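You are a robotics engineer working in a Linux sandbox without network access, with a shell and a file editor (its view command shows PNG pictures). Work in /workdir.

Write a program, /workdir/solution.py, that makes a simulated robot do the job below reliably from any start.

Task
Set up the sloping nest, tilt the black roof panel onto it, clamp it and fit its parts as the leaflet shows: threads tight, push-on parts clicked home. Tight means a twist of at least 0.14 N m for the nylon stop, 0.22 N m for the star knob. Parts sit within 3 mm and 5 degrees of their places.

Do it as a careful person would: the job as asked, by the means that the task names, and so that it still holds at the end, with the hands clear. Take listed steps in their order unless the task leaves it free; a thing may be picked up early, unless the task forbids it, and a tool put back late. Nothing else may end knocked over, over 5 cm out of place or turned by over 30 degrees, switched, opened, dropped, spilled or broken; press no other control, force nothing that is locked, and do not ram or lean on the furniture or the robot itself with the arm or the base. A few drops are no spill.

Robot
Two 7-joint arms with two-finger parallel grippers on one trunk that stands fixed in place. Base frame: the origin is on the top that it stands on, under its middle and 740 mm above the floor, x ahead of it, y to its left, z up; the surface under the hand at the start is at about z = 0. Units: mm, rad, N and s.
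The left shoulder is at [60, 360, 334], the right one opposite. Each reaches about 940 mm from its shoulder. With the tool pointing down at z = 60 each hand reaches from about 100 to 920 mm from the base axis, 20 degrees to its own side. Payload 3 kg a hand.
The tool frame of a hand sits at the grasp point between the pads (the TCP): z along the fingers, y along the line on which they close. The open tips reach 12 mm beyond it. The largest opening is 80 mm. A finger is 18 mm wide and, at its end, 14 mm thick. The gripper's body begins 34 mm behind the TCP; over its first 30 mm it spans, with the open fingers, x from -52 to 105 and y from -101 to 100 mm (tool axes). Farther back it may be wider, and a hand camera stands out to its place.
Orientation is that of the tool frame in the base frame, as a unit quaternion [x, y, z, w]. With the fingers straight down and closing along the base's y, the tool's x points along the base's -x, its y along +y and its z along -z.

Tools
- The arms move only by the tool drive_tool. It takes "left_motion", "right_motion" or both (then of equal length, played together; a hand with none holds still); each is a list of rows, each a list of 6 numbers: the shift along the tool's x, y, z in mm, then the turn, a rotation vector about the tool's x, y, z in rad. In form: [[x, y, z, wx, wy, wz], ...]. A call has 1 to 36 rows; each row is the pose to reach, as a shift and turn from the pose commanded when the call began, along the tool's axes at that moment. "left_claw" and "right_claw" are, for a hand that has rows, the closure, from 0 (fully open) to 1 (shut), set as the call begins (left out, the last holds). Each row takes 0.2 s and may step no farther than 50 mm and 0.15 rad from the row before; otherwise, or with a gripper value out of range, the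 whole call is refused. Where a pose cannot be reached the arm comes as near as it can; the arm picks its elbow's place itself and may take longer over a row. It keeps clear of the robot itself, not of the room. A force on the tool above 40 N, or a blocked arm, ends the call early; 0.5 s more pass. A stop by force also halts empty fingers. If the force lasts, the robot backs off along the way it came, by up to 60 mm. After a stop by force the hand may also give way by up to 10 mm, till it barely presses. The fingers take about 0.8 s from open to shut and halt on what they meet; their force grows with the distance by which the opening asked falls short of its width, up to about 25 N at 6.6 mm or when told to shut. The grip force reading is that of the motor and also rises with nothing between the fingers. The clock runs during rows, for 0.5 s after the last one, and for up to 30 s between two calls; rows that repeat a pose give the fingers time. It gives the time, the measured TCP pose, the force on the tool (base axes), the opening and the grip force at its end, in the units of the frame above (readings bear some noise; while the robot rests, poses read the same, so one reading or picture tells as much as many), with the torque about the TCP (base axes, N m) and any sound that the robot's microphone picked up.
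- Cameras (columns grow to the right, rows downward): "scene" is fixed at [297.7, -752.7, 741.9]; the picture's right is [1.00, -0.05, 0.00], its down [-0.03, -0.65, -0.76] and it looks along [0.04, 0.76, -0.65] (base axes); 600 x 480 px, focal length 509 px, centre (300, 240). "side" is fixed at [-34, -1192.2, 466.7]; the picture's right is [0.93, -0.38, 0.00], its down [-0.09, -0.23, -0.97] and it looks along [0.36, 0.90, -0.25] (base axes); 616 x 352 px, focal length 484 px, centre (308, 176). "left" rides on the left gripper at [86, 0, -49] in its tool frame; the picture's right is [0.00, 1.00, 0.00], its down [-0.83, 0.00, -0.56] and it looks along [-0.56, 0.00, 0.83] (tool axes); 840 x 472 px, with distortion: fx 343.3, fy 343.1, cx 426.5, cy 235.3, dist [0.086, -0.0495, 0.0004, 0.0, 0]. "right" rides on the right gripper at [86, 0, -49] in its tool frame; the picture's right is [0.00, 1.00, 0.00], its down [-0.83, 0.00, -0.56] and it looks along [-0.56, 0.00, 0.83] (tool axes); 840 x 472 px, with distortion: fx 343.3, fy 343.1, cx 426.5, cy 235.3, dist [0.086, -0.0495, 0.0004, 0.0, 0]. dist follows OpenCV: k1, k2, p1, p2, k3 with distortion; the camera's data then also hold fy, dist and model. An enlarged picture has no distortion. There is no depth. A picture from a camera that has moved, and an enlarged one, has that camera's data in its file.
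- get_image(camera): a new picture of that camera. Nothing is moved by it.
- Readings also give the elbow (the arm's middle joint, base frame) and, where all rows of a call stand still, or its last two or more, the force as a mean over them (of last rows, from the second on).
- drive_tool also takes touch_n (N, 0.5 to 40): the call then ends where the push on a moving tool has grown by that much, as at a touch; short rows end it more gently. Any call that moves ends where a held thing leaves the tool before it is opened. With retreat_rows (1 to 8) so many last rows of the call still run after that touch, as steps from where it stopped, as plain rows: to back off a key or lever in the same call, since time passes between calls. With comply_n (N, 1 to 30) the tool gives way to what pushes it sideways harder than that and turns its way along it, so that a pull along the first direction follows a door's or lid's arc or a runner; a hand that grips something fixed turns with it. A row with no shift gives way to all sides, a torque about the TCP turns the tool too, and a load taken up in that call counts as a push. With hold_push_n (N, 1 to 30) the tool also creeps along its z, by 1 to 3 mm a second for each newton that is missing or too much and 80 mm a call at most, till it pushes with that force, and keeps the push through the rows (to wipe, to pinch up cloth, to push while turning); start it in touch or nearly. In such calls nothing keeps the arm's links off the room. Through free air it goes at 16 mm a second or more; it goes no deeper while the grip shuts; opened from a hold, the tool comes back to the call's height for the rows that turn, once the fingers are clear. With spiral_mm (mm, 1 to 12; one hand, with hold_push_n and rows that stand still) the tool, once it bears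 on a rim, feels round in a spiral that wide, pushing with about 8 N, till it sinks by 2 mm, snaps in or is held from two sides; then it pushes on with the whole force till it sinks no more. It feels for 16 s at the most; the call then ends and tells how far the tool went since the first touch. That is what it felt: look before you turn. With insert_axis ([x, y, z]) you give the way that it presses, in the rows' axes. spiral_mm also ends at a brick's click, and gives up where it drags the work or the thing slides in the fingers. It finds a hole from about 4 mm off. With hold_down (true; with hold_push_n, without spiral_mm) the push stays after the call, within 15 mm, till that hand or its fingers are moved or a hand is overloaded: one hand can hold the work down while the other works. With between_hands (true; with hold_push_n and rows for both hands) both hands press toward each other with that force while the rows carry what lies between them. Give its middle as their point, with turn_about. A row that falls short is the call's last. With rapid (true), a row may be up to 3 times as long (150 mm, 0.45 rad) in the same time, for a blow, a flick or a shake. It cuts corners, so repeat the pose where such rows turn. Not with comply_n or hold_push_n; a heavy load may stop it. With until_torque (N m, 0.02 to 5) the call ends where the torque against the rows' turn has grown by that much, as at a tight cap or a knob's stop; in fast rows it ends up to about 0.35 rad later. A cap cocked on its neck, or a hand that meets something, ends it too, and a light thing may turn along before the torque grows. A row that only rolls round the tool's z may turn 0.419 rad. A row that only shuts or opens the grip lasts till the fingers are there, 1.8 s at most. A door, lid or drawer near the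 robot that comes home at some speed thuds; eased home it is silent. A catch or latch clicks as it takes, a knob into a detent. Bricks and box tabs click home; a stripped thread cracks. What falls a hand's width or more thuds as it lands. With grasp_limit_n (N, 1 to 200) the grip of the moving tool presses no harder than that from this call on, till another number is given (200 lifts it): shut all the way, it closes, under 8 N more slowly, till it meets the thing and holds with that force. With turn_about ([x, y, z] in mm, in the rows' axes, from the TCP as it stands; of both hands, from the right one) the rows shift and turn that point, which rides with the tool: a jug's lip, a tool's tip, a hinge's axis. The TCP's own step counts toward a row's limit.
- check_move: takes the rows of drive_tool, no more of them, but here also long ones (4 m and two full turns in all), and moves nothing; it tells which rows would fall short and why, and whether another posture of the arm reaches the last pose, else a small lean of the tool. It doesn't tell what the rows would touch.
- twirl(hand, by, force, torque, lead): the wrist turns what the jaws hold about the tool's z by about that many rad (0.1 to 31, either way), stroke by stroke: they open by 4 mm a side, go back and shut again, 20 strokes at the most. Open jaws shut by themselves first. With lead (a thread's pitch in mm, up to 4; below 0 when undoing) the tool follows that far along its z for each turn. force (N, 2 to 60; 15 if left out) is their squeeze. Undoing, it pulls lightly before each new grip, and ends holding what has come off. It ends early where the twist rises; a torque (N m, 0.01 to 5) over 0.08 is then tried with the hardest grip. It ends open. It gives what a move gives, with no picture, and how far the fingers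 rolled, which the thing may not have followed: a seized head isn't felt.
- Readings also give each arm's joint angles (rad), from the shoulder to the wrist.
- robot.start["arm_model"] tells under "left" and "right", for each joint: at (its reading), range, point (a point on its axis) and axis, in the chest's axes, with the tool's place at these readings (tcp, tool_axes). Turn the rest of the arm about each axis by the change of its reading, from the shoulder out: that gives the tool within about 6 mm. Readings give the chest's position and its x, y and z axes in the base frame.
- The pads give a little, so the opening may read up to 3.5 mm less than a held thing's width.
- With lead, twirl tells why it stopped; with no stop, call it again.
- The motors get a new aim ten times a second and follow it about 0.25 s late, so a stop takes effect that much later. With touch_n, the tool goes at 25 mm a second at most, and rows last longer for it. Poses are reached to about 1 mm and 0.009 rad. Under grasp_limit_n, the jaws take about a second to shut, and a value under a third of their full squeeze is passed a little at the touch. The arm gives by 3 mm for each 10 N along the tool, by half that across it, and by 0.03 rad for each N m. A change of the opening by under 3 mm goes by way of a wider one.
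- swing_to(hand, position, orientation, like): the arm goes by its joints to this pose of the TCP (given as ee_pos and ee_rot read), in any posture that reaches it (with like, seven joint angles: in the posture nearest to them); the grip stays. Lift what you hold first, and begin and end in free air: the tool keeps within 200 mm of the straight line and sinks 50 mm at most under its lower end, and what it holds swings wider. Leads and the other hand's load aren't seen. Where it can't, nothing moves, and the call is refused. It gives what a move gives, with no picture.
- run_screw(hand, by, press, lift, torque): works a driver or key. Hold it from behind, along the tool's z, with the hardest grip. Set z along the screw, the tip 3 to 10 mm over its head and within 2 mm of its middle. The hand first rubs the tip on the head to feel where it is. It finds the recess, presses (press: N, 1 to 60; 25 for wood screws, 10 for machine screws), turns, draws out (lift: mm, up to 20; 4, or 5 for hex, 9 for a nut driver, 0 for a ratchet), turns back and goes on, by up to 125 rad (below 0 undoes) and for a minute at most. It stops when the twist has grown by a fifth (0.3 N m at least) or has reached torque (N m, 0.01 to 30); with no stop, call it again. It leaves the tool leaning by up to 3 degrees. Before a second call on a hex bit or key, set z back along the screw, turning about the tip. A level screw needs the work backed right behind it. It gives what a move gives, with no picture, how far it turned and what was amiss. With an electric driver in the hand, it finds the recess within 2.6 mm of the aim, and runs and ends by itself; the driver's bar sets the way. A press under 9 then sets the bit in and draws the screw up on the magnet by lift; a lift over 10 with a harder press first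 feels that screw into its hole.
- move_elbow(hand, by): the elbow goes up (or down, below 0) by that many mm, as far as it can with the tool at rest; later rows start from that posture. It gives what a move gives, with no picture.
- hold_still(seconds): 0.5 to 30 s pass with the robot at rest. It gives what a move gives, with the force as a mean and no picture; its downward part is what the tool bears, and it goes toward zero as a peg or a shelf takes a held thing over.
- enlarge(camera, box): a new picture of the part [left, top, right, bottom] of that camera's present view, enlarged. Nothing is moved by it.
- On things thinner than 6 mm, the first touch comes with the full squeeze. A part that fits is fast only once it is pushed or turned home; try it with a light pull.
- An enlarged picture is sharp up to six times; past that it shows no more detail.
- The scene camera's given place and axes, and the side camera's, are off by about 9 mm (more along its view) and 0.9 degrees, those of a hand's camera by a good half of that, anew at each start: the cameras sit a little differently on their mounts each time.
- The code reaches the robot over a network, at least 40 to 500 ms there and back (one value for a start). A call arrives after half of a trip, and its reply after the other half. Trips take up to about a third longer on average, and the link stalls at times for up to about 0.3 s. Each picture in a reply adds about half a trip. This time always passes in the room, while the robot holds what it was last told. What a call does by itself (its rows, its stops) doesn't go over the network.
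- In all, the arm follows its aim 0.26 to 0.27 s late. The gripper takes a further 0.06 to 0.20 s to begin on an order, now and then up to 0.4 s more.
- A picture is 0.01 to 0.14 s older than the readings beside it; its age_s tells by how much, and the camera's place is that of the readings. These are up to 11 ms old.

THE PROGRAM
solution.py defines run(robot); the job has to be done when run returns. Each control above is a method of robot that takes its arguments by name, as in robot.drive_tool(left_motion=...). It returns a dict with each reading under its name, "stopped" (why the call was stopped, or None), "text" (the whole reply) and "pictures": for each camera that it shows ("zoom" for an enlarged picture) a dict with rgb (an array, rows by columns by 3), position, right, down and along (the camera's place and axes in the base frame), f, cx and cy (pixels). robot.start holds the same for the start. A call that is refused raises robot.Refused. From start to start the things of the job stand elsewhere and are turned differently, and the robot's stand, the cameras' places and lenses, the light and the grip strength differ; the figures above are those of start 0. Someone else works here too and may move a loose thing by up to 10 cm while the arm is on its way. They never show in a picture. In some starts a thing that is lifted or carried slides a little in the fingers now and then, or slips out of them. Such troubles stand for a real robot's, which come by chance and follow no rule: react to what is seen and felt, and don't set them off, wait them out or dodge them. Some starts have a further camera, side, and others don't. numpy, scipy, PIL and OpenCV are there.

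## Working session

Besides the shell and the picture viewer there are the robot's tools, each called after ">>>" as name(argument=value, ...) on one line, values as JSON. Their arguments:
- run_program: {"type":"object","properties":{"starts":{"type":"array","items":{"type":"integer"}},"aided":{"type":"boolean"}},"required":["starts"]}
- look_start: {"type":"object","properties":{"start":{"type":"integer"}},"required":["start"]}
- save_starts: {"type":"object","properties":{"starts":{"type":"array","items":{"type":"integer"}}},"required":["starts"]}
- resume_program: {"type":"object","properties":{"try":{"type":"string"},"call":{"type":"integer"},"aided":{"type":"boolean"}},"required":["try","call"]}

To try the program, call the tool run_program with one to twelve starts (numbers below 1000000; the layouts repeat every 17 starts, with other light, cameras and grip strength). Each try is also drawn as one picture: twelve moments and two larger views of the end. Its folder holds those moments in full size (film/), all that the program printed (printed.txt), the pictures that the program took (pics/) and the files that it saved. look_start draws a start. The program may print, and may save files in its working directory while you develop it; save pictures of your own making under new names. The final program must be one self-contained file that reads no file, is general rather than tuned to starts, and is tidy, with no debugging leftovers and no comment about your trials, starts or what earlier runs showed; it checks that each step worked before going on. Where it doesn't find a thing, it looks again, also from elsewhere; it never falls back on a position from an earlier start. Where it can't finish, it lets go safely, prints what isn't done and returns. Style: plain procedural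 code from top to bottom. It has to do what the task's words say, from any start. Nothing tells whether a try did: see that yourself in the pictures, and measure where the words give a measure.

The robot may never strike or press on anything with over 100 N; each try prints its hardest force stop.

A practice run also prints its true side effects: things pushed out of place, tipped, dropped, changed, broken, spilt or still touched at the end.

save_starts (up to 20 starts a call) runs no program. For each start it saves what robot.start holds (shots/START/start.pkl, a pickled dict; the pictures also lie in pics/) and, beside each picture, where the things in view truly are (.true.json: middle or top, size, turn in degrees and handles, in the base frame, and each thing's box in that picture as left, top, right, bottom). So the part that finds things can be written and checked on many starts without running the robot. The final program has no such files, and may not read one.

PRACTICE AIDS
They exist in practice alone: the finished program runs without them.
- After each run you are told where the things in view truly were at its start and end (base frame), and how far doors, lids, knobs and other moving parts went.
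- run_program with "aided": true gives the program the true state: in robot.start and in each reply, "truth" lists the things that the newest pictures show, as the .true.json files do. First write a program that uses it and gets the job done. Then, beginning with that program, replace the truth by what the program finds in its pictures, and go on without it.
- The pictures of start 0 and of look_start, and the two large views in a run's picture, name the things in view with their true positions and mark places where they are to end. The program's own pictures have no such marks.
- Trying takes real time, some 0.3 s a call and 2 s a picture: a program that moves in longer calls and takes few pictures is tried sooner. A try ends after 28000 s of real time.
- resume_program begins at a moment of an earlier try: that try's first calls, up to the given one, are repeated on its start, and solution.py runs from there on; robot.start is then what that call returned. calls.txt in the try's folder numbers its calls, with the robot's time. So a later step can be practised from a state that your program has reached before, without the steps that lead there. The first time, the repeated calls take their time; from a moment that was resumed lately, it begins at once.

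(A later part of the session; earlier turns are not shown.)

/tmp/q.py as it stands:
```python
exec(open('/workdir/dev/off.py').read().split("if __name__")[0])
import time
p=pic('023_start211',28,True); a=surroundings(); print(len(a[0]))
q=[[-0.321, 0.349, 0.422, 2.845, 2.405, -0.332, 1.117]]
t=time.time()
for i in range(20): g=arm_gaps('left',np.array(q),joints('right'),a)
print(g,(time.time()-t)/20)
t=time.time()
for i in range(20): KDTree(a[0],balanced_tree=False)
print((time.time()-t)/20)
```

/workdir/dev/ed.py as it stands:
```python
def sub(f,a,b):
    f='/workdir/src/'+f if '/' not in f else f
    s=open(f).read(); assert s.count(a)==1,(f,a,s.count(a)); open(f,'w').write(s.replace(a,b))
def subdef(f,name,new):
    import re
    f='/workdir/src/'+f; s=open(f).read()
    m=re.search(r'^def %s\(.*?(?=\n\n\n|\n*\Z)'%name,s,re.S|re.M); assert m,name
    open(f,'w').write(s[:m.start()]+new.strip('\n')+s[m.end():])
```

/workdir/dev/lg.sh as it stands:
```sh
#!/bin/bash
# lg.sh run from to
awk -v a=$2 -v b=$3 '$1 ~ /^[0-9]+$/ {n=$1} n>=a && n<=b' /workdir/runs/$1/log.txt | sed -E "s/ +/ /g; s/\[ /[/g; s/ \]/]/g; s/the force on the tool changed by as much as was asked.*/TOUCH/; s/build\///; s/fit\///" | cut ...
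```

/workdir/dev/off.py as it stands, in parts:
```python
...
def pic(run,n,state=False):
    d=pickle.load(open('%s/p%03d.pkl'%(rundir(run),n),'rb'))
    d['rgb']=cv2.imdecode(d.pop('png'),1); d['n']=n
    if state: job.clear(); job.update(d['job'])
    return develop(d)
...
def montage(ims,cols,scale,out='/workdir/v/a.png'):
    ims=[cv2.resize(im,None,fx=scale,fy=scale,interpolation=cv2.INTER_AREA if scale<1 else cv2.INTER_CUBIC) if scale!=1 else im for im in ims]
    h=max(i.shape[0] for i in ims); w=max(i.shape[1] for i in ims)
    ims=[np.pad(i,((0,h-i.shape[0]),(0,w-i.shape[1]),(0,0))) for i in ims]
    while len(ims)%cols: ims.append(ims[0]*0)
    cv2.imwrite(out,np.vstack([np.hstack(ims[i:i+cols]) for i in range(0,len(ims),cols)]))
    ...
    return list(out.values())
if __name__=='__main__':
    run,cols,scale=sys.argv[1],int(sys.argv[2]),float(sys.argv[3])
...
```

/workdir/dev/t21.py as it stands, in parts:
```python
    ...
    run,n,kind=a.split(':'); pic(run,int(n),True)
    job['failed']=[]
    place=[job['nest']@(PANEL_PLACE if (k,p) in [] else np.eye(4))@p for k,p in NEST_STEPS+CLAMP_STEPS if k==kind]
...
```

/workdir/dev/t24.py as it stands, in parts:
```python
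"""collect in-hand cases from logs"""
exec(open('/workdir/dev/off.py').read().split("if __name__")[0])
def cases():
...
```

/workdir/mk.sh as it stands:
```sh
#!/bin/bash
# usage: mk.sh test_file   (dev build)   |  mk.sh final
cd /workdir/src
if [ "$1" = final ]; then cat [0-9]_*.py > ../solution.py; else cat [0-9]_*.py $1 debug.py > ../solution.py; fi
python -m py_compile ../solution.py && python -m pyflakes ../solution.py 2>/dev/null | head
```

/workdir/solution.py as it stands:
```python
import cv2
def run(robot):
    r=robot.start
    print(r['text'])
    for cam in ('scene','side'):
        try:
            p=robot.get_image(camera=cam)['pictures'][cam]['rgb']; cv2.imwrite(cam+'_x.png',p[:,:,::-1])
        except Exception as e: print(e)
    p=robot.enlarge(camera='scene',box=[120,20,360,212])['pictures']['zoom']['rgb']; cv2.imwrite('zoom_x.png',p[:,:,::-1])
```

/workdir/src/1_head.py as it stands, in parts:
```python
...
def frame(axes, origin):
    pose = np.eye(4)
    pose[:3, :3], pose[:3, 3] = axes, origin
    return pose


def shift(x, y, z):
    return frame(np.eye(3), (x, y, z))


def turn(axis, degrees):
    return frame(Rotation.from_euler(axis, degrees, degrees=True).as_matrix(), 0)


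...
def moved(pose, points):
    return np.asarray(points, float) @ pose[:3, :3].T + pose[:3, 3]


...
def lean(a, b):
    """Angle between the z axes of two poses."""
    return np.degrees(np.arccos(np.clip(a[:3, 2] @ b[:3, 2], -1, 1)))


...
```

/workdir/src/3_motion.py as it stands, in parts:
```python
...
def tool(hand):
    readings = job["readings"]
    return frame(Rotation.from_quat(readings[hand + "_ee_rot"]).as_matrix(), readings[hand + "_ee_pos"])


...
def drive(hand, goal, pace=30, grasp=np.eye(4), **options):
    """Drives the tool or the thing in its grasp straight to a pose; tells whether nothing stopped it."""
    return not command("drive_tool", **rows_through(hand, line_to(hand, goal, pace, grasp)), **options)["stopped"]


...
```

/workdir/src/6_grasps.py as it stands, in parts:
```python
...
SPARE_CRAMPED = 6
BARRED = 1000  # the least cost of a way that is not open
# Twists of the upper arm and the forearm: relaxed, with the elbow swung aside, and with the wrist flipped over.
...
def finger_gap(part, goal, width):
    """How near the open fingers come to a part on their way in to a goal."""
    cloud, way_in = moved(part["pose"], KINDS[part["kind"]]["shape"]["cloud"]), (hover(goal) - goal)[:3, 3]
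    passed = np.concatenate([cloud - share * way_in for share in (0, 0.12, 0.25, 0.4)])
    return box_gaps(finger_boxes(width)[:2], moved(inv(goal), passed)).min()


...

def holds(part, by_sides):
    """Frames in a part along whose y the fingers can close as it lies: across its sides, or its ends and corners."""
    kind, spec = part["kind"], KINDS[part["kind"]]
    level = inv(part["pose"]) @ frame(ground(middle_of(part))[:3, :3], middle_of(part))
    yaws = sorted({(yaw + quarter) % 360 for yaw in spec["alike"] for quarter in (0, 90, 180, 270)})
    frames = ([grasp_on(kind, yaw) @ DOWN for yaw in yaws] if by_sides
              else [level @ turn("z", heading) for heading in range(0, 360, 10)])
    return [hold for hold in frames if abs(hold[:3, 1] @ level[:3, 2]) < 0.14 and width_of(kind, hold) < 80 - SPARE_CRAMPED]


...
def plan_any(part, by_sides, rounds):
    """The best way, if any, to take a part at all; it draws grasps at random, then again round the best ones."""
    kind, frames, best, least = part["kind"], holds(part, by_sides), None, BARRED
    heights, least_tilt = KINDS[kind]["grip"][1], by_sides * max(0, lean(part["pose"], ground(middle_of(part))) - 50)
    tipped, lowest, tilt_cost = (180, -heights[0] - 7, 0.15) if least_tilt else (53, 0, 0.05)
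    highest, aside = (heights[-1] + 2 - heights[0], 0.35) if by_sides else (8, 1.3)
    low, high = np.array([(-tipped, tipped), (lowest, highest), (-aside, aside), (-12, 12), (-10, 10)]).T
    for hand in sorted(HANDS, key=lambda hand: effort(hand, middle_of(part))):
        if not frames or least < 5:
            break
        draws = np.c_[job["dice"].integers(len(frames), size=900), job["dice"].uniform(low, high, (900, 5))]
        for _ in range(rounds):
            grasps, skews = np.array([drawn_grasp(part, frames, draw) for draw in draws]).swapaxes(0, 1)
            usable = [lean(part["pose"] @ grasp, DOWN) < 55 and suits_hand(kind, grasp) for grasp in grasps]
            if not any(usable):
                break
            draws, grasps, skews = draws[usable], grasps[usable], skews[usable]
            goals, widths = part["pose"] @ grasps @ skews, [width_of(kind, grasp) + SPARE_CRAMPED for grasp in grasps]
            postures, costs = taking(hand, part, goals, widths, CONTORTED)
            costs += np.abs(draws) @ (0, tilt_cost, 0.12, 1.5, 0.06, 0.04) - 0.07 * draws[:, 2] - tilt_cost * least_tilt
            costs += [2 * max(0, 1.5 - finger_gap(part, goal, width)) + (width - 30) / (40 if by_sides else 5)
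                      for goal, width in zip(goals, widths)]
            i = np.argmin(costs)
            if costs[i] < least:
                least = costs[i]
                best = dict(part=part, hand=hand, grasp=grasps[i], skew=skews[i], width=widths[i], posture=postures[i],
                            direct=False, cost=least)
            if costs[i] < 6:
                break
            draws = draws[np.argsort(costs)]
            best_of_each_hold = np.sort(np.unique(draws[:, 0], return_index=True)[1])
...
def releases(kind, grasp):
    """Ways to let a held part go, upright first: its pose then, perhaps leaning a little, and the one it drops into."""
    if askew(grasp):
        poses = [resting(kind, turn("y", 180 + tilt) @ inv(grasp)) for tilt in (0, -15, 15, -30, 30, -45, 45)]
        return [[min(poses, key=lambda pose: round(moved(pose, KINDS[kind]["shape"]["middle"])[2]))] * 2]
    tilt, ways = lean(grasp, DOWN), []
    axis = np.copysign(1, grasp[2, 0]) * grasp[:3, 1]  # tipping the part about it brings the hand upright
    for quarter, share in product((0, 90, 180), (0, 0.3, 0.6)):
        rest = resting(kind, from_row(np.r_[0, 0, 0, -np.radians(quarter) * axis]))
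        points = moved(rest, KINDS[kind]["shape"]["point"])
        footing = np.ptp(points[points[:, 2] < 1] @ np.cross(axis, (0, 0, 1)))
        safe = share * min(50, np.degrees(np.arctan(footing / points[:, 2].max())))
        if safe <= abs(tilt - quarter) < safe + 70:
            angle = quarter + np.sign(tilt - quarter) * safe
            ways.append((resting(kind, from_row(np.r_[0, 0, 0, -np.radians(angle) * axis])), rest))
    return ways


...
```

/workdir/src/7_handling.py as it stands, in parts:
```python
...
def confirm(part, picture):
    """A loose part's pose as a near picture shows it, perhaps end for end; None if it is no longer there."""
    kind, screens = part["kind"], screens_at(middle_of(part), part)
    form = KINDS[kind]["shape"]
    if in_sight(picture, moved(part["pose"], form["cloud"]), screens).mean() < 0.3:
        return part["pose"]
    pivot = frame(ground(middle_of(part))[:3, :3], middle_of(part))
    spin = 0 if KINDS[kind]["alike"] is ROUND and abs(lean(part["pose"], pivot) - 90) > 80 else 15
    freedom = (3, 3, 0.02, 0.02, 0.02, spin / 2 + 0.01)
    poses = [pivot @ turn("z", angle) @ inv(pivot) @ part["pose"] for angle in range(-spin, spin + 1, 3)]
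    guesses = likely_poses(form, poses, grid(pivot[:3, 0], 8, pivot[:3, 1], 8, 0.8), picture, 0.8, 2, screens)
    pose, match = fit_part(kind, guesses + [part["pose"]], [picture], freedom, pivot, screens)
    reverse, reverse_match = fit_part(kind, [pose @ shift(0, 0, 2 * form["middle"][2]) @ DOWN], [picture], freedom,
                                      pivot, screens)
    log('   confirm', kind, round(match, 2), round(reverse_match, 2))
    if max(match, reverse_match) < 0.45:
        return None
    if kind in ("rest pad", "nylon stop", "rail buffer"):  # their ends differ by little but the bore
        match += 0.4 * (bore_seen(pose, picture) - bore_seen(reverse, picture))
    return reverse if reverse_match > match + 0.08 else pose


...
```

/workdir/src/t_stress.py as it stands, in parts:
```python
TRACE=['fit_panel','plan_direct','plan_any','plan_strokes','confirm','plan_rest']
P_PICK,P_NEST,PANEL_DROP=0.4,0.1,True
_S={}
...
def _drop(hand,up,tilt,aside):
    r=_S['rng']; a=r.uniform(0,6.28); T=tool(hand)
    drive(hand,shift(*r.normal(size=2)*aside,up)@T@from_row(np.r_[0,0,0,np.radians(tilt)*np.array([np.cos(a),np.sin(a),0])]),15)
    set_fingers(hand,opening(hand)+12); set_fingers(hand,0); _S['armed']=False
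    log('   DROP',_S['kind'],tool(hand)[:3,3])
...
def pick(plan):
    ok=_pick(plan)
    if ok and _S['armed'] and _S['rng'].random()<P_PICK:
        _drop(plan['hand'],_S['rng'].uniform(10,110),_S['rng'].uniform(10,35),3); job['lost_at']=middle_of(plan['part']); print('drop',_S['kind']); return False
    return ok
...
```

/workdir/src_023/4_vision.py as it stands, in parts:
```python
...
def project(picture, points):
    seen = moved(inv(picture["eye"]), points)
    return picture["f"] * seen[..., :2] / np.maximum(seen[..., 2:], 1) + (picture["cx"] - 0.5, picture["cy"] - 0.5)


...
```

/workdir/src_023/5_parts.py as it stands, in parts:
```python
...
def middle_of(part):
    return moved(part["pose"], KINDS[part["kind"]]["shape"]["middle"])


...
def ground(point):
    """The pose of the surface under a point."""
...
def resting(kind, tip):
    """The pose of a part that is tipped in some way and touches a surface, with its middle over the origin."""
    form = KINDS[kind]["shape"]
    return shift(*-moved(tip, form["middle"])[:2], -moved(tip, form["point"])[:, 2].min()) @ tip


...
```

```bash
cd /workdir; python - <<'E'
exec(open('dev/ed.py').read())
sub('6_grasps.py','''def holds(part, by_sides):''','''def level_in(part):
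    """The axes of the surface under a part, at the part's middle and in its frame."""
    return inv(part["pose"]) @ frame(ground(middle_of(part))[:3, :3], middle_of(part))


def holds(part, by_sides):''')
sub('6_grasps.py','''    kind, spec = part["kind"], KINDS[part["kind"]]
    level = inv(part["pose"]) @ frame(ground(middle_of(part))[:3, :3], middle_of(part))
    yaws = sorted({(yaw + quarter) % 360 for yaw in spec["alike"] for quarter in (0, 90, 180, 270)})
''','''    kind, level = part["kind"], level_in(part)
    yaws = sorted({(yaw + quarter) % 360 for yaw in KINDS[kind]["alike"] for quarter in (0, 90, 180, 270)})
''')
sub('6_grasps.py','''    heights, least_tilt = KINDS[kind]["grip"][1], by_sides * max(0, lean(part["pose"], ground(middle_of(part))) - 50)
''','''    top = np.eye(4) if by_sides else level_in(part) if holds(part, True) else inv(ON_END)  # what is to be up next
    heights, least_tilt = KINDS[kind]["grip"][1], max(0, lean(top, level_in(part)) - 50)
''')
sub('6_grasps.py','''            costs += np.abs(draws) @ (0, tilt_cost, 0.12, 1.5, 0.06, 0.04) - 0.07 * draws[:, 2] - tilt_cost * least_tilt
            costs += [2 * max(0, 1.5 - finger_gap(part, goal, width)) + (width - 30) / (40 if by_sides else 5)
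                      for goal, width in zip(goals, widths)]
''','''            costs += np.abs(draws[:, 2:]) @ (0.12, 1.5, 0.06, 0.04) - 0.07 * draws[:, 2]
            costs += [tilt_cost * (lean(grasp, top @ DOWN) - least_tilt) + (width - 30) / (40 if by_sides else 5)
                      + 2 * max(0, 1.5 - finger_gap(part, goal, width)) for grasp, goal, width in zip(grasps, goals, widths)]
''')
sub('6_grasps.py','''        return [[min(poses, key=lambda pose: round(moved(pose, KINDS[kind]["shape"]["middle"])[2]))] * 2]
''','''        poses.sort(key=lambda pose: round(moved(pose, KINDS[kind]["shape"]["middle"])[2]))
        return [(pose, pose) for pose in [resting(kind, ON_END)] * (kind == "motor") + poses]
''')
sub('6_grasps.py','''BARRED = 1000''','''ON_END = turn("x", -90)  # a motor on its side is too long to span, so it is stood on its end first
BARRED = 1000''')
sub('7_handling.py','''    pivot = frame(ground(middle_of(part))[:3, :3], middle_of(part))
''','''    pivot = part["pose"] @ level_in(part)
''')
E
export OMP_NUM_THREADS=1; (python dev/t15.py 2 2 motor > /tmp/a.txt 2>&1; python dev/t26.py 1 24 1 >> /tmp/a.txt 2>&1 ) & python dev/t15.py 1 3 motor > /tmp/b.txt 2>&1; sed "s/    job\['failed'\]=\[\]/    job['failed']=[]; [p for p in job['loose'] if p['kind']==kind][0]['pose']=parse('<[250.5 160.2 14.] [4.3 -90. 169.7]>')/" dev/t21.py > /tmp/q.py;  python /tmp/q.py "023_start213:35:rest pad" >> /tmp/b.txt 2>&1; wait; cat /tmp/[ab].txt
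```

```text
motor [600, -229, 180, 0]: R-126w50(6)>90/90 R-47w50(4)>0/15 R-0w54(4) ok 11s
motor [627, -214, 0, 89]: R94w47(5)>90/90 R-37w50(3)>0/0 R-0w54(4) ok 21s
motor [591, -220, 0, -89]: R-86w46(6)>90/90 R-43w50(4)>0/15 R-0w54(4) ok 16s
motor [624, -250, 89, 0]: R-52w50(7)>0/15 R-0w54(4) ok 10s
motor [553, -208, -89, 0]: R-36w50(3)>0/0 R-0w54(4) ok 3s
1 L8 pad [104 274] h-120: R73z21(10)E>87 R33z25(4)>0 R0z16(4) ok 46s
motor [596, -173, 180, 0]: R-144w50(6)>90/90~5/2s R36w50(5)>0/0 R-0w54(4) ok 19s
motor [502, -61, 0, 89]: L-86w46(6)>90/90 R-38w50(3)>0/0 R-15w54(5) ok 22s
motor [451, -127, 0, -89]: R-86w46(7)>90/90 R-37w50(2)>0/0 R-15w54(5) ok 21s
motor [494, -95, 89, 0]: R-87w50(10)>90/90 R-37w50(2)>0/0 R-0w54(4) ok 14s
motor [477, -92, -89, 0]: R-36w50(3)>0/0 R-15w54(5) ok 6s
023_start213:35:rest pad<[250.5 160.2  14. ] [174. -90.   0.]> R138w35(10)>90/90<[ 269.8 -344.8   14. ] [-86. -86.  60.]> L-75w34(8)>90/90<[ 249. -340.   14.] [180. -90.   0.]> R-43w34(4)>0/15<[200.   60.    0.1] [   0.    0. -150.]> R-0w38(4) ok [379.55  99.87] 36s
```

```bash
cd /workdir; python - <<'E'
exec(open('dev/ed.py').read())
sub('t_stress.py',"""    r=_S['rng']; a=r.uniform(0,6.28); T=tool(hand)
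""","""    r=_S['rng']; a=r.uniform(0,6.28); T=tool(hand)
    if _S['kind']=='motor' and tilt: a,tilt,up=0,72,55; drive(hand,shift(0,0,up)@T,15)
""")
sub('t_stress.py',"P_PICK,P_NEST,PANEL_DROP=0.4,0.1,True","P_PICK,P_NEST,PANEL_DROP=0.4,0.05,False")
sub('t_stress.py',"_S['rng'].random()<P_PICK:","(_S['rng'].random()<P_PICK or _S['kind']=='motor'):")
E
./mk.sh t_stress.py
```

```text
(no output)
```

>>> run_program(starts=[213,209,212,214], aided=true)

```text
start 213: the program ran to its end; ended at 4339 s after 1694 calls; force stops 2, the hardest at 40 N; side effects: none; picture: runs/025_start213/film.png
truly, at the start (base frame, mm): black roof panel middle [345.0, 455.0, 46.0], turned 0.0 degrees; clamp bar middle [139.0, -114.0, 7.0], turned -90.0 degrees; rail slider middle [414.0, -329.0, 18.0], turned -75.0 degrees; clamp bar middle [189.0, -177.0, 7.0], turned -104.0 degrees; rail slider middle [444.0, -392.0, 18.0], turned -79.0 degrees; rest pad middle [246.0, 161.0, 11.0], turned -80.0 degrees; rest pad middle [204.0, 221.0, 11.0], turned -102.0 degrees; rest pad middle [162.0, 117.0, 11.0], turned -110.0 degrees; rest pad middle [209.0, 23.0, 11.0], turned -55.0 degrees; nylon stop middle [248.0, 114.0, 26.0], turned -85.0 degrees; nylon stop middle [131.0, 56.0, 26.0], turned -98.0 degrees; star knob middle [238.0, -108.0, 15.0], turned -98.0 degrees; rail buffer middle [360.0, -156.0, 17.0], turned -120.0 degrees; drain spout middle [407.0, -119.0, 17.0], turned -82.0 degrees; star knob middle [262.0, -164.0, 15.0], turned -86.0 degrees; rail buffer middle [361.0, -258.0, 17.0], turned -73.0 degrees
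truly, at the end (base frame, mm): black roof panel middle [360.0, 100.0, 145.0], turned -90.0 degrees; clamp bar middle [160.0, 3.0, 11.0], turned 59.0 degrees; rail slider middle [316.0, 210.0, 135.0], turned 90.0 degrees; clamp bar middle [358.0, 276.0, 148.0], turned 90.0 degrees; rail slider middle [395.0, -392.0, 18.0], turned 152.0 degrees; rest pad middle [319.0, 210.0, 97.0], turned -77.0 degrees; rest pad middle [423.0, 210.0, 157.0], turned -28.0 degrees; rest pad middle [423.0, -10.0, 157.0], turned 24.0 degrees; nylon stop middle [262.0, 30.0, 81.0], turned -178.0 degrees; nylon stop middle [262.0, 170.0, 81.0], turned -49.0 degrees; star knob middle [167.0, -107.0, 15.0], turned 135.0 degrees; rail buffer middle [290.0, -10.0, 119.0], turned -135.0 degrees; drain spout middle [292.0, 166.0, 120.0], turned -61.0 degrees; star knob middle [348.0, 276.0, 167.0], turned -72.0 degrees; rail buffer middle [290.0, 210.0, 119.0], turned -163.0 degrees; drain spout middle [292.0, 34.0, 120.0], turned 3.0 degrees
drop rest pad
pick failed rest pad
pick failed rest pad
drop rest pad
pick failed rest pad
drop rest pad
pick failed rest pad
drop nylon stop
pick failed nylon stop
drop over nest clamp bar
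not fastened clamp bar False False
lost clamp bar
pick failed clamp bar
pick failed clamp bar
pick failed clamp bar
pick failed clamp bar
pick failed clamp bar
pick failed clamp bar
pick failed clamp bar
pick failed clamp bar
pick failed clamp bar
pick failed clamp bar
pick failed clamp bar
pick failed clamp bar
drop clamp bar
pick failed clamp bar
pick failed clamp bar
GAVE UP a clamp bar could not be fitted
drop star knob
pick failed star knob
pick failed star knob
GAVE UP a star knob was not found
drop rail buffer
pick failed rail buffer
drop rail buffer
pick failed rail buffer
drop rail slider
pick failed rail slider
drop rail slider
pick failed rail slider
pick failed rail slider
pick failed rail slider
GAVE UP a rail slider lies where no hand can take it
drop drain spout
pick failed drain spout
drop drain spout
pick failed drain spout
drop motor
pick failed motor
pick failed motor
drop control box
pick failed control box
The module is built.

start 209: the program ran to its end; ended at 3392 s after 1401 calls; force stops 0; side effects: none; picture: runs/025_start209/film.png
truly, at the start (base frame, mm): black roof panel middle [395.0, 405.0, 46.0], turned 0.0 degrees; clamp bar middle [297.0, -108.0, 7.0], turned -114.0 degrees; rail slider middle [345.0, -355.0, 18.0], turned -104.0 degrees; clamp bar middle [228.0, -324.0, 7.0], turned -84.0 degrees; rail slider middle [425.0, -375.0, 18.0], turned -111.0 degrees; rest pad middle [272.0, 195.0, 11.0], turned -80.0 degrees; rest pad middle [184.0, 49.0, 11.0], turned -116.0 degrees; rest pad middle [267.0, 145.0, 11.0], turned -71.0 degrees; rest pad middle [288.0, 61.0, 11.0], turned -110.0 degrees; nylon stop middle [270.0, -29.0, 26.0], turned -117.0 degrees; nylon stop middle [225.0, -127.0,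 26.0], turned -115.0 degrees; star knob middle [295.0, -191.0, 15.0], turned -104.0 degrees; rail buffer middle [364.0, -183.0, 17.0], turned -109.0 degrees; drain spout middle [452.0, -208.0, 17.0], turned -70.0 degrees; star knob middle [328.0, -296.0, 15.0], turned -100.0 degrees; rail buffer middle [373.0, -300.0, 17.0], turned -80.0 degrees
truly, at the end (base frame, mm): black roof panel middle [410.0, 49.0, 145.0], turned -90.0 degrees; clamp bar middle [408.0, -125.0, 148.0], turned -90.0 degrees; rail slider middle [365.0, 159.0, 135.0], turned 90.0 degrees; clamp bar middle [408.0, 225.0, 148.0], turned 90.0 degrees; rail slider middle [366.0, -61.0, 135.0], turned 90.0 degrees; rest pad middle [473.0, -60.0, 157.0], turned -2.0 degrees; rest pad middle [259.0, -11.0, 11.0], turned -121.0 degrees; rest pad middle [369.0, 160.0, 97.0], turned -105.0 degrees; rest pad middle [473.0, 160.0, 157.0], turned -39.0 degrees; nylon stop middle [312.0, -20.0, 81.0], turned -175.0 degrees; nylon stop middle [312.0, 120.0, 81.0], turned -94.0 degrees; star knob middle [398.0, -126.0, 167.0], turned 72.0 degrees; rail buffer middle [340.0, -61.0, 119.0], turned 63.0 degrees; drain spout middle [342.0, -17.0, 120.0], turned 126.0 degrees; star knob middle [398.0, 226.0, 167.0], turned -6.0 degrees; rail buffer middle [340.0, 159.0, 119.0], turned 141.0 degrees
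pick failed rest pad
drop rest pad
pick failed rest pad
drop rest pad
pick failed rest pad
drop rest pad
pick failed rest pad
lost rest pad
drop rest pad
pick failed rest pad
GAVE UP a rest pad was not found
pick failed nylon stop
drop clamp bar
pick failed clamp bar
pick failed star knob
drop star knob
pick failed star knob
drop star knob
pick failed star knob
drop rail slider
pick failed rail slider
drop rail slider
pick failed rail slider
not fastened drain spout False False
lost drain spout
drop drain spout
pick failed drain spout
drop motor
pick failed motor
lost motor
pick failed motor
pick failed motor
pick failed motor
pick failed motor
drop control box
pick failed control box
pick failed control box
The module is built.

start 212: the program ran to its end; ended at 2644 s after 1047 calls; force stops 0; side effects: none; picture: runs/025_start212/film.png
truly, at the start (base frame, mm): black roof panel middle [395.0, 505.0, 46.0], turned 0.0 degrees; clamp bar middle [270.0, -103.0, 7.0], turned -115.0 degrees; rail slider middle [351.0, -227.0, 18.0], turned -99.0 degrees; clamp bar middle [220.0, -236.0, 7.0], turned -107.0 degrees; rail slider middle [437.0, -320.0, 18.0], turned -108.0 degrees; rest pad middle [156.0, 244.0, 11.0], turned -124.0 degrees; rest pad middle [289.0, 346.0, 11.0], turned -72.0 degrees; rest pad middle [303.0, 115.0, 11.0], turned -80.0 degrees; rest pad middle [192.0, 182.0, 11.0], turned -85.0 degrees; nylon stop middle [199.0, 129.0, 26.0], turned -82.0 degrees; nylon stop middle [282.0, -30.0, 26.0], turned -78.0 degrees; star knob middle [204.0, -31.0, 15.0], turned -81.0 degrees; rail buffer middle [396.0, -112.0, 17.0], turned -127.0 degrees; drain spout middle [455.0, -103.0, 17.0], turned -108.0 degrees; star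 knob middle [281.0, -208.0, 15.0], turned -101.0 degrees; rail buffer middle [497.0, -106.0, 17.0], turned -110.0 degrees
truly, at the end (base frame, mm): black roof panel middle [410.0, 151.0, 145.0], turned -90.0 degrees; clamp bar middle [408.0, 325.0, 148.0], turned 90.0 degrees; rail slider middle [365.0, 41.0, 135.0], turned 90.0 degrees; clamp bar middle [408.0, -24.0, 148.0], turned -89.0 degrees; rail slider middle [365.0, 262.0, 135.0], turned 90.0 degrees; rest pad middle [473.0, 40.0, 157.0], turned -99.0 degrees; rest pad middle [369.0, 40.0, 97.0], turned -170.0 degrees; rest pad middle [369.0, 260.0, 97.0], turned -58.0 degrees; rest pad middle [473.0, 260.0, 157.0], turned -82.0 degrees; nylon stop middle [312.0, 80.0, 81.0], turned 8.0 degrees; nylon stop middle [312.0, 220.0, 81.0], turned -62.0 degrees; star knob middle [398.0, 326.0, 167.0], turned -108.0 degrees; rail buffer middle [340.0, 41.0, 119.0], turned -61.0 degrees; drain spout middle [342.0, 217.0, 120.0], turned -100.0 degrees; star knob middle [398.0, -26.0, 167.0], turned -107.0 degrees; rail buffer middle [340.0, 261.0, 119.0], turned -110.0 degrees
drop rest pad
pick failed rest pad
drop rest pad
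pick failed rest pad
drop nylon stop
pick failed nylon stop
drop nylon stop
pick failed nylon stop
drop star knob
pick failed star knob
drop rail buffer
pick failed rail buffer
drop rail buffer
pick failed rail buffer
drop drain spout
pick failed drain spout
drop drain spout
pick failed drain spout
drop motor
pick failed motor
pick failed motor
The module is built.

start 214: the program ran to its end; ended at 5855 s after 2638 calls; force stops 1, the hardest at 40 N; side effects: tn pad0 on the floor; picture: runs/025_start214/film.png
truly, at the start (base frame, mm): black roof panel middle [345.0, 455.0, 46.0], turned 0.0 degrees; clamp bar middle [197.0, -188.0, 7.0], turned -89.0 degrees; rail slider middle [393.0, -289.0, 18.0], turned -59.0 degrees; clamp bar middle [192.0, -279.0, 7.0], turned -86.0 degrees; rail slider middle [310.0, -359.0, 18.0], turned -83.0 degrees; rest pad middle [138.0, 176.0, 11.0], turned -70.0 degrees; rest pad middle [197.0, 262.0, 11.0], turned -105.0 degrees; rest pad middle [218.0, 155.0, 11.0], turned -114.0 degrees; rest pad middle [192.0, 76.0, 11.0], turned -60.0 degrees; nylon stop middle [164.0, -20.0, 26.0], turned -63.0 degrees; nylon stop middle [100.0, 39.0, 26.0], turned -98.0 degrees; star knob middle [284.0, -162.0, 15.0], turned -62.0 degrees; rail buffer middle [345.0, -127.0, 17.0], turned -90.0 degrees; drain spout middle [422.0, -175.0, 17.0], turned -73.0 degrees; star knob middle [189.0, -111.0, 15.0], turned -77.0 degrees; rail buffer middle [358.0, -183.0, 17.0], turned -60.0 degrees
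truly, at the end (base frame, mm): black roof panel middle [360.0, 100.0, 145.0], turned -90.0 degrees; clamp bar middle [358.0, 274.0, 148.0], turned 90.0 degrees; rail slider middle [315.0, -9.0, 135.0], turned 90.0 degrees; clamp bar middle [358.0, -76.0, 148.0], turned -89.0 degrees; rail slider middle [316.0, 210.0, 135.0], turned 90.0 degrees; rest pad middle [423.0, 210.0, 157.0], turned -117.0 degrees; rest pad middle [423.0, -10.0, 157.0], turned -68.0 degrees; rest pad middle [319.0, -10.0, 97.0], turned -88.0 degrees; nylon stop middle [262.0, 170.0, 81.0], turned -62.0 degrees; nylon stop middle [262.0, 30.0, 81.0], turned -146.0 degrees; star knob middle [348.0, 276.0, 167.0], turned 71.0 degrees; rail buffer middle [290.0, -10.0, 119.0], turned 79.0 degrees; drain spout middle [292.0, 166.0, 120.0], turned 77.0 degrees; star knob middle [348.0, -76.0, 167.0], turned -111.0 degrees; rail buffer middle [290.0, 210.0, 119.0], turned -24.0 degrees; drain spout middle [292.0, 34.0, 120.0], turned -13.0 degrees
drop rest pad
pick failed rest pad
not fastened rest pad False False
lost rest pad
drop rest pad
pick failed rest pad
GAVE UP no spot was found to set the rest pad down
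pick failed rest pad
pick failed rest pad
pick failed rest pad
drop rest pad
pick failed rest pad
drop nylon stop
pick failed nylon stop
drop nylon stop
pick failed nylon stop
pick failed clamp bar
drop clamp bar
pick failed clamp bar
pick failed clamp bar
drop star knob
pick failed star knob
drop star knob
pick failed star knob
drop rail buffer
pick failed rail buffer
drop rail slider
pick failed rail slider
pick failed rail slider
drop rail slider
pick failed rail slider
pick failed rail slider
drop drain spout
pick failed drain spout
drop motor
pick failed motor
pick failed motor
pick failed motor
GAVE UP a motor lies where no hand can take it
The module is built.
```

```bash
cd /workdir; cat > dev/ev2.sh <<'E'
#!/bin/bash
# ev2.sh RUN kind : story of one kind
awk -v k="$2" '/^[0-9]+ /{c=$1} /PIC/{p=$3} (index($0,k)&&/plan_(any|direct) \{|SURVEY|DROP|GAVE|confirm |plan_rest/)||(/TRUTH/&&t){print c":p"p,$0} {t=(index($0,k)&&/SURVEY/)}' /workdir/runs/$1/log.txt | sed -E "s/ q\[.*//; s/$2 ?//g; s/'//g; s/([0-9])\.[0-9]*([] ,])/\1\2/g; s/  +/ /g; s/\[ /[/g; s/ \]/]/g; s/(plan_rest [^>]*>).*/\1/" | sed -n "${3:-1},${4:-999}p" | cut -c1-${5:-170}
E
chmod +x dev/ev2.sh; sed -i 's|s/(\[0-9\])\\.\[0-9\]\*(\[\] ,\])/\\1\\2/g|s/([0-9][0-9]\|[1-9]\|-0)\\.[0-9]*([] ,])/\\1\\2/g|' dev/ev2.sh; dev/ev2.sh 025_start213 "clamp bar" 1 45
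```

```text
466:p68 = plan_direct {{<[138 -115 0.1] [0. -0 -179]>} right cost 6 grasp <[0. -1 19] [-180 -15 -90]>
475:p69 confirm 0.97 0.79
489:p69 DROP [331 324 267]
502:p71 SURVEY [] 3s [({<[145 417 11] [-179 -90 -19]>}, np.float64(0.76))]
502:p71 TRUTH [{centre: [153, 416, 11], size: [54, 22, 14], yaw: -109, tilt: 90}, {centre: [189, -177, 7], size: [54, 22, 14], yaw: -104, tilt: 0}]
502:p71 = plan_direct {{<[188 -178 0.1] [0. -0 165]>} right cost 7 grasp <[0. -1 19] [-180 30 -90]>
510:p72 confirm 0.93 0.82
531:p74 = plan_any {{<[145 417 11] [-179 -90 -19]>} left cost 6 grasp <[9 -23 7] [-90 0.6 37]>
539:p75 confirm 0.75 0.75
551:p77 SURVEY [] 5s [({<[158 412 11] [103 90 -96]>}, np.float64(0.73))]
551:p77 TRUTH [{centre: [153, 416, 11], size: [54, 22, 14], yaw: -109, tilt: 90}, {centre: [358, 276, 148], size: [54, 22, 14], yaw: 90, tilt: 30}]
551:p77 = plan_any {{<[158 412 11] [103 90 -96]>} left cost 9 grasp <[-8 -19 -0] [73 -12 144]>
555:p78 confirm 0.77 0.76
567:p80 SURVEY [] 5s [({<[158 413 11] [-24 90 137]>}, np.float64(0.69))]
567:p80 TRUTH [{centre: [153, 416, 11], size: [54, 22, 14], yaw: -109, tilt: 90}, {centre: [358, 276, 148], size: [54, 22, 14], yaw: 90, tilt: 30}]
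567:p80 = plan_any {{<[158 413 11] [-24 90 137]>} left cost 8 grasp <[-8 -30 6] [88 -1 143]>
571:p81 confirm 0.79 0.8
583:p83 SURVEY [] 4s [({<[145 417 11] [121 -90 39]>}, np.float64(0.73))]
583:p83 TRUTH [{centre: [153, 416, 11], size: [54, 22, 14], yaw: -109, tilt: 90}, {centre: [358, 276, 148], size: [54, 22, 14], yaw: 90, tilt: 30}]
583:p83 = plan_any {{<[145 417 11] [121 -90 39]>} left cost 11 grasp <[8 -30 7] [-90 0.6 38]>
587:p84 confirm 0.74 0.73
599:p86 SURVEY [] 5s [({<[158 412 11] [132 90 -66]>}, np.float64(0.73))]
599:p86 TRUTH [{centre: [153, 416, 11], size: [54, 22, 14], yaw: -109, tilt: 90}, {centre: [358, 276, 148], size: [54, 22, 14], yaw: 90, tilt: 30}]
599:p86 = plan_any {{<[158 412 11] [132 90 -66]>} left cost 14 grasp <[-5 -21 3] [81 -6 143]>
603:p87 confirm 0.76 0.76
615:p89 SURVEY [] 4s [({<[145 417 11] [92 -90 68]>}, np.float64(0.73))]
615:p89 TRUTH [{centre: [153, 416, 11], size: [54, 22, 14], yaw: -109, tilt: 90}, {centre: [358, 276, 148], size: [54, 22, 14], yaw: 90, tilt: 30}]
615:p89 = plan_any {{<[145 417 11] [92 -90 68]>} left cost 13 grasp <[6 -29 7] [-90 0.6 37]>
619:p90 confirm 0.82 0.8
631:p92 SURVEY [] 4s [({<[145 417 11] [95 -90 65]>}, np.float64(0.74))]
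631:p92 TRUTH [{centre: [153, 416, 11], size: [54, 22, 14], yaw: -109, tilt: 90}, {centre: [358, 276, 148], size: [54, 22, 14], yaw: 90, tilt: 30}]
631:p92 = plan_any {{<[145 417 11] [95 -90 65]>} left cost 16 grasp <[6 -17 17] [-115 18 34]>
635:p93 confirm 0.82 0.82
647:p95 SURVEY [] 5s [({<[145 417 11] [65 -90 95]>}, np.float64(0.77))]
647:p95 TRUTH [{centre: [153, 416, 11], size: [54, 22, 14], yaw: -109, tilt: 90}, {centre: [358, 276, 148], size: [54, 22, 14], yaw: 90, tilt: 30}]
647:p95 = plan_any {{<[145 417 11] [65 -90 95]>} left cost 20 grasp <[10 -13 17] [-124 23 29]>
651:p96 confirm 0.85 0.86
663:p98 SURVEY [] 5s [({<[145 417 11] [28 -90 132]>}, np.float64(0.76))]
663:p98 TRUTH [{centre: [153, 416, 11], size: [54, 22, 14], yaw: -109, tilt: 90}, {centre: [358, 276, 148], size: [54, 22, 14], yaw: 90, tilt: 30}]
663:p98 = plan_any {{<[145 417 11] [28 -90 132]>} left cost 17 grasp <[7 -33 1] [-82 -5 37]>
667:p99 confirm 0.81 0.8
679:p101 SURVEY [] 4s [({<[158 412 11] [150 90 -48]>}, np.float64(0.77))]
679:p101 TRUTH [{centre: [153, 416, 11], size: [54, 22, 14], yaw: -109, tilt: 90}, {centre: [358, 276, 148], size: [54, 22, 14], yaw: 90, tilt: 30}]
679:p101 = plan_any {{<[158 412 11] [150 90 -48]>} left cost 19 grasp <[-10 -25 2] [81 -6 143]>
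683:p102 confirm 0.73 0.73
```

```bash
cd /workdir; dev/lg.sh 025_start213 539 543 260;  dev/lg.sh 025_start213 556 558 260; python dev/off.py 025_start213 3 0.6 75 77 78; python dev/t14.py 025_start213:541 025_start213:557 2>&1 | tail -8
```

```text
539 PIC 75 fit/pick/pick
 confirm clamp bar 0.75 0.75
 = confirm <[145.7 417.3 11.] [141.3 -90. 19.7]> 0.2s
540 1398.7 pick/pick/drive l {'touch_n': 6} [165.9 446.9 46.1] F [0.4 -1. -0.1] M [-0.01 -0.01 0.] w 20.7 0.1 
541 1400.5 pick/pick/drive l {'touch_n': 6} [163.6 443.1 33.2] F [1.2 -0.4 -1.2] M [0.04 -0.03 0.05] w 20.7 0.0 ['stopped in row 5 (left hand): TOUCH
542 1402.3 pick/pick/drive l [173.4 457. 80.6] F [-0.1 0.7 0.] M [-0.01 0.02 -0.01] w 20.7 0.1 
543 1405.1 look/travel/swing/swing_once l [131.7 489.4 295.2] F [-0.4 0.4 -0.1] M [-0.02 0.01 0.01] w 20.7 0.1 
556 1440.5 pick/pick/drive l {'touch_n': 6} [172.7 436.1 44.8] F [0.5 -0.2 1.5] M [-0.03 0.02 -0.] w 39.3 0.0 
557 1442.2 pick/pick/drive l {'touch_n': 6} [169.2 434.3 33.7] F [-0.4 -0.2 -0.8] M [-0.04 -0.02 -0.] w 39.3 0.1 ['stopped in row 5 (left hand): TOUCH
558 1444.1 pick/pick/drive l [184.6 445.2 78.3] F [-0.4 -0. -0.6] M [0.01 -0.02 0.01] w 39.3 0.1 
    f2 141.3 tool [  60. -157.   41.] nest [-134.  204.   -3.] base [265. 304.  43.]
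    f1 143.6 tool [  60. -157.   41.] nest [-134.  204.   -3.] base [265. 304.  43.]
    arm ball 12 161.0 [349. 302. 152.] own 3.2
025_start213:557 pic 78 <[169.2 434.3  33.7] [-177.8  -51.9 -146.7]> rel [10.6 21.4 22.7] F [-0.4 -0.2 -0.8] M [-0.04 -0.02 -0.  ]
    body 65.7 tool [   5. -163.  -10.] nest [-130.  204.   -0.] base [267. 304.  48.]
    nose 112.6 tool [   2. -183.  -44.] nest [-91. 204.  -0.] base [301. 304.  67.]
    f2 116.6 tool [   2. -162.   -6.] nest [-134.  204.   -3.] base [265. 304.  43.]
    arm ball 12 110.0 [349. 302. 152.] own 3.2
```

View /workdir/v/a.png

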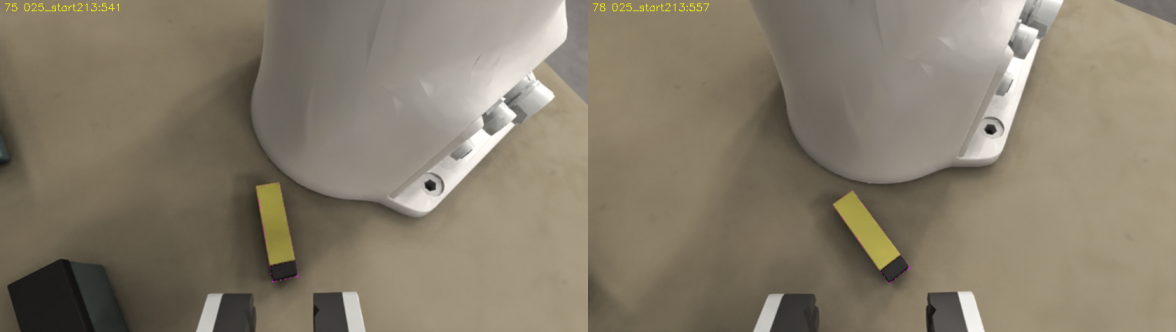

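```bash
cd /workdir; cat > /tmp/q.py <<'E'
exec(open('/workdir/dev/off.py').read().split("if __name__")[0])
ims=[]
for n in (76,77):
    p=pic('025_start213',n,True)
    for z in (35,):
        xs=np.arange(-200,200,0.5); ys=np.arange(-150,150,0.5)
        X,Y=np.meshgrid(xs,ys); P=np.stack([345+X,455-Y,0*X+z],-1)
        uv=project(p,P).astype(np.float32); im=cv2.remap(p['rgb'][:,:,::-1].copy(),uv,None,cv2.INTER_LINEAR); im=np.uint8(255*(im/255.)**0.6)
        for g in range(0,800,100): cv2.line(im,(g,0),(g,8),(0,255,255)); cv2.putText(im,str(g//2-200),(g,20),0,0.4,(0,255,255))
        for g in range(0,600,100): cv2.line(im,(0,g),(8,g),(0,255,255)); cv2.putText(im,str(150-g//2),(10,g),0,0.4,(0,255,255))
        ims.append(im)
montage(ims,2,1)
E
python /tmp/q.py
```

```text
(no output)
```

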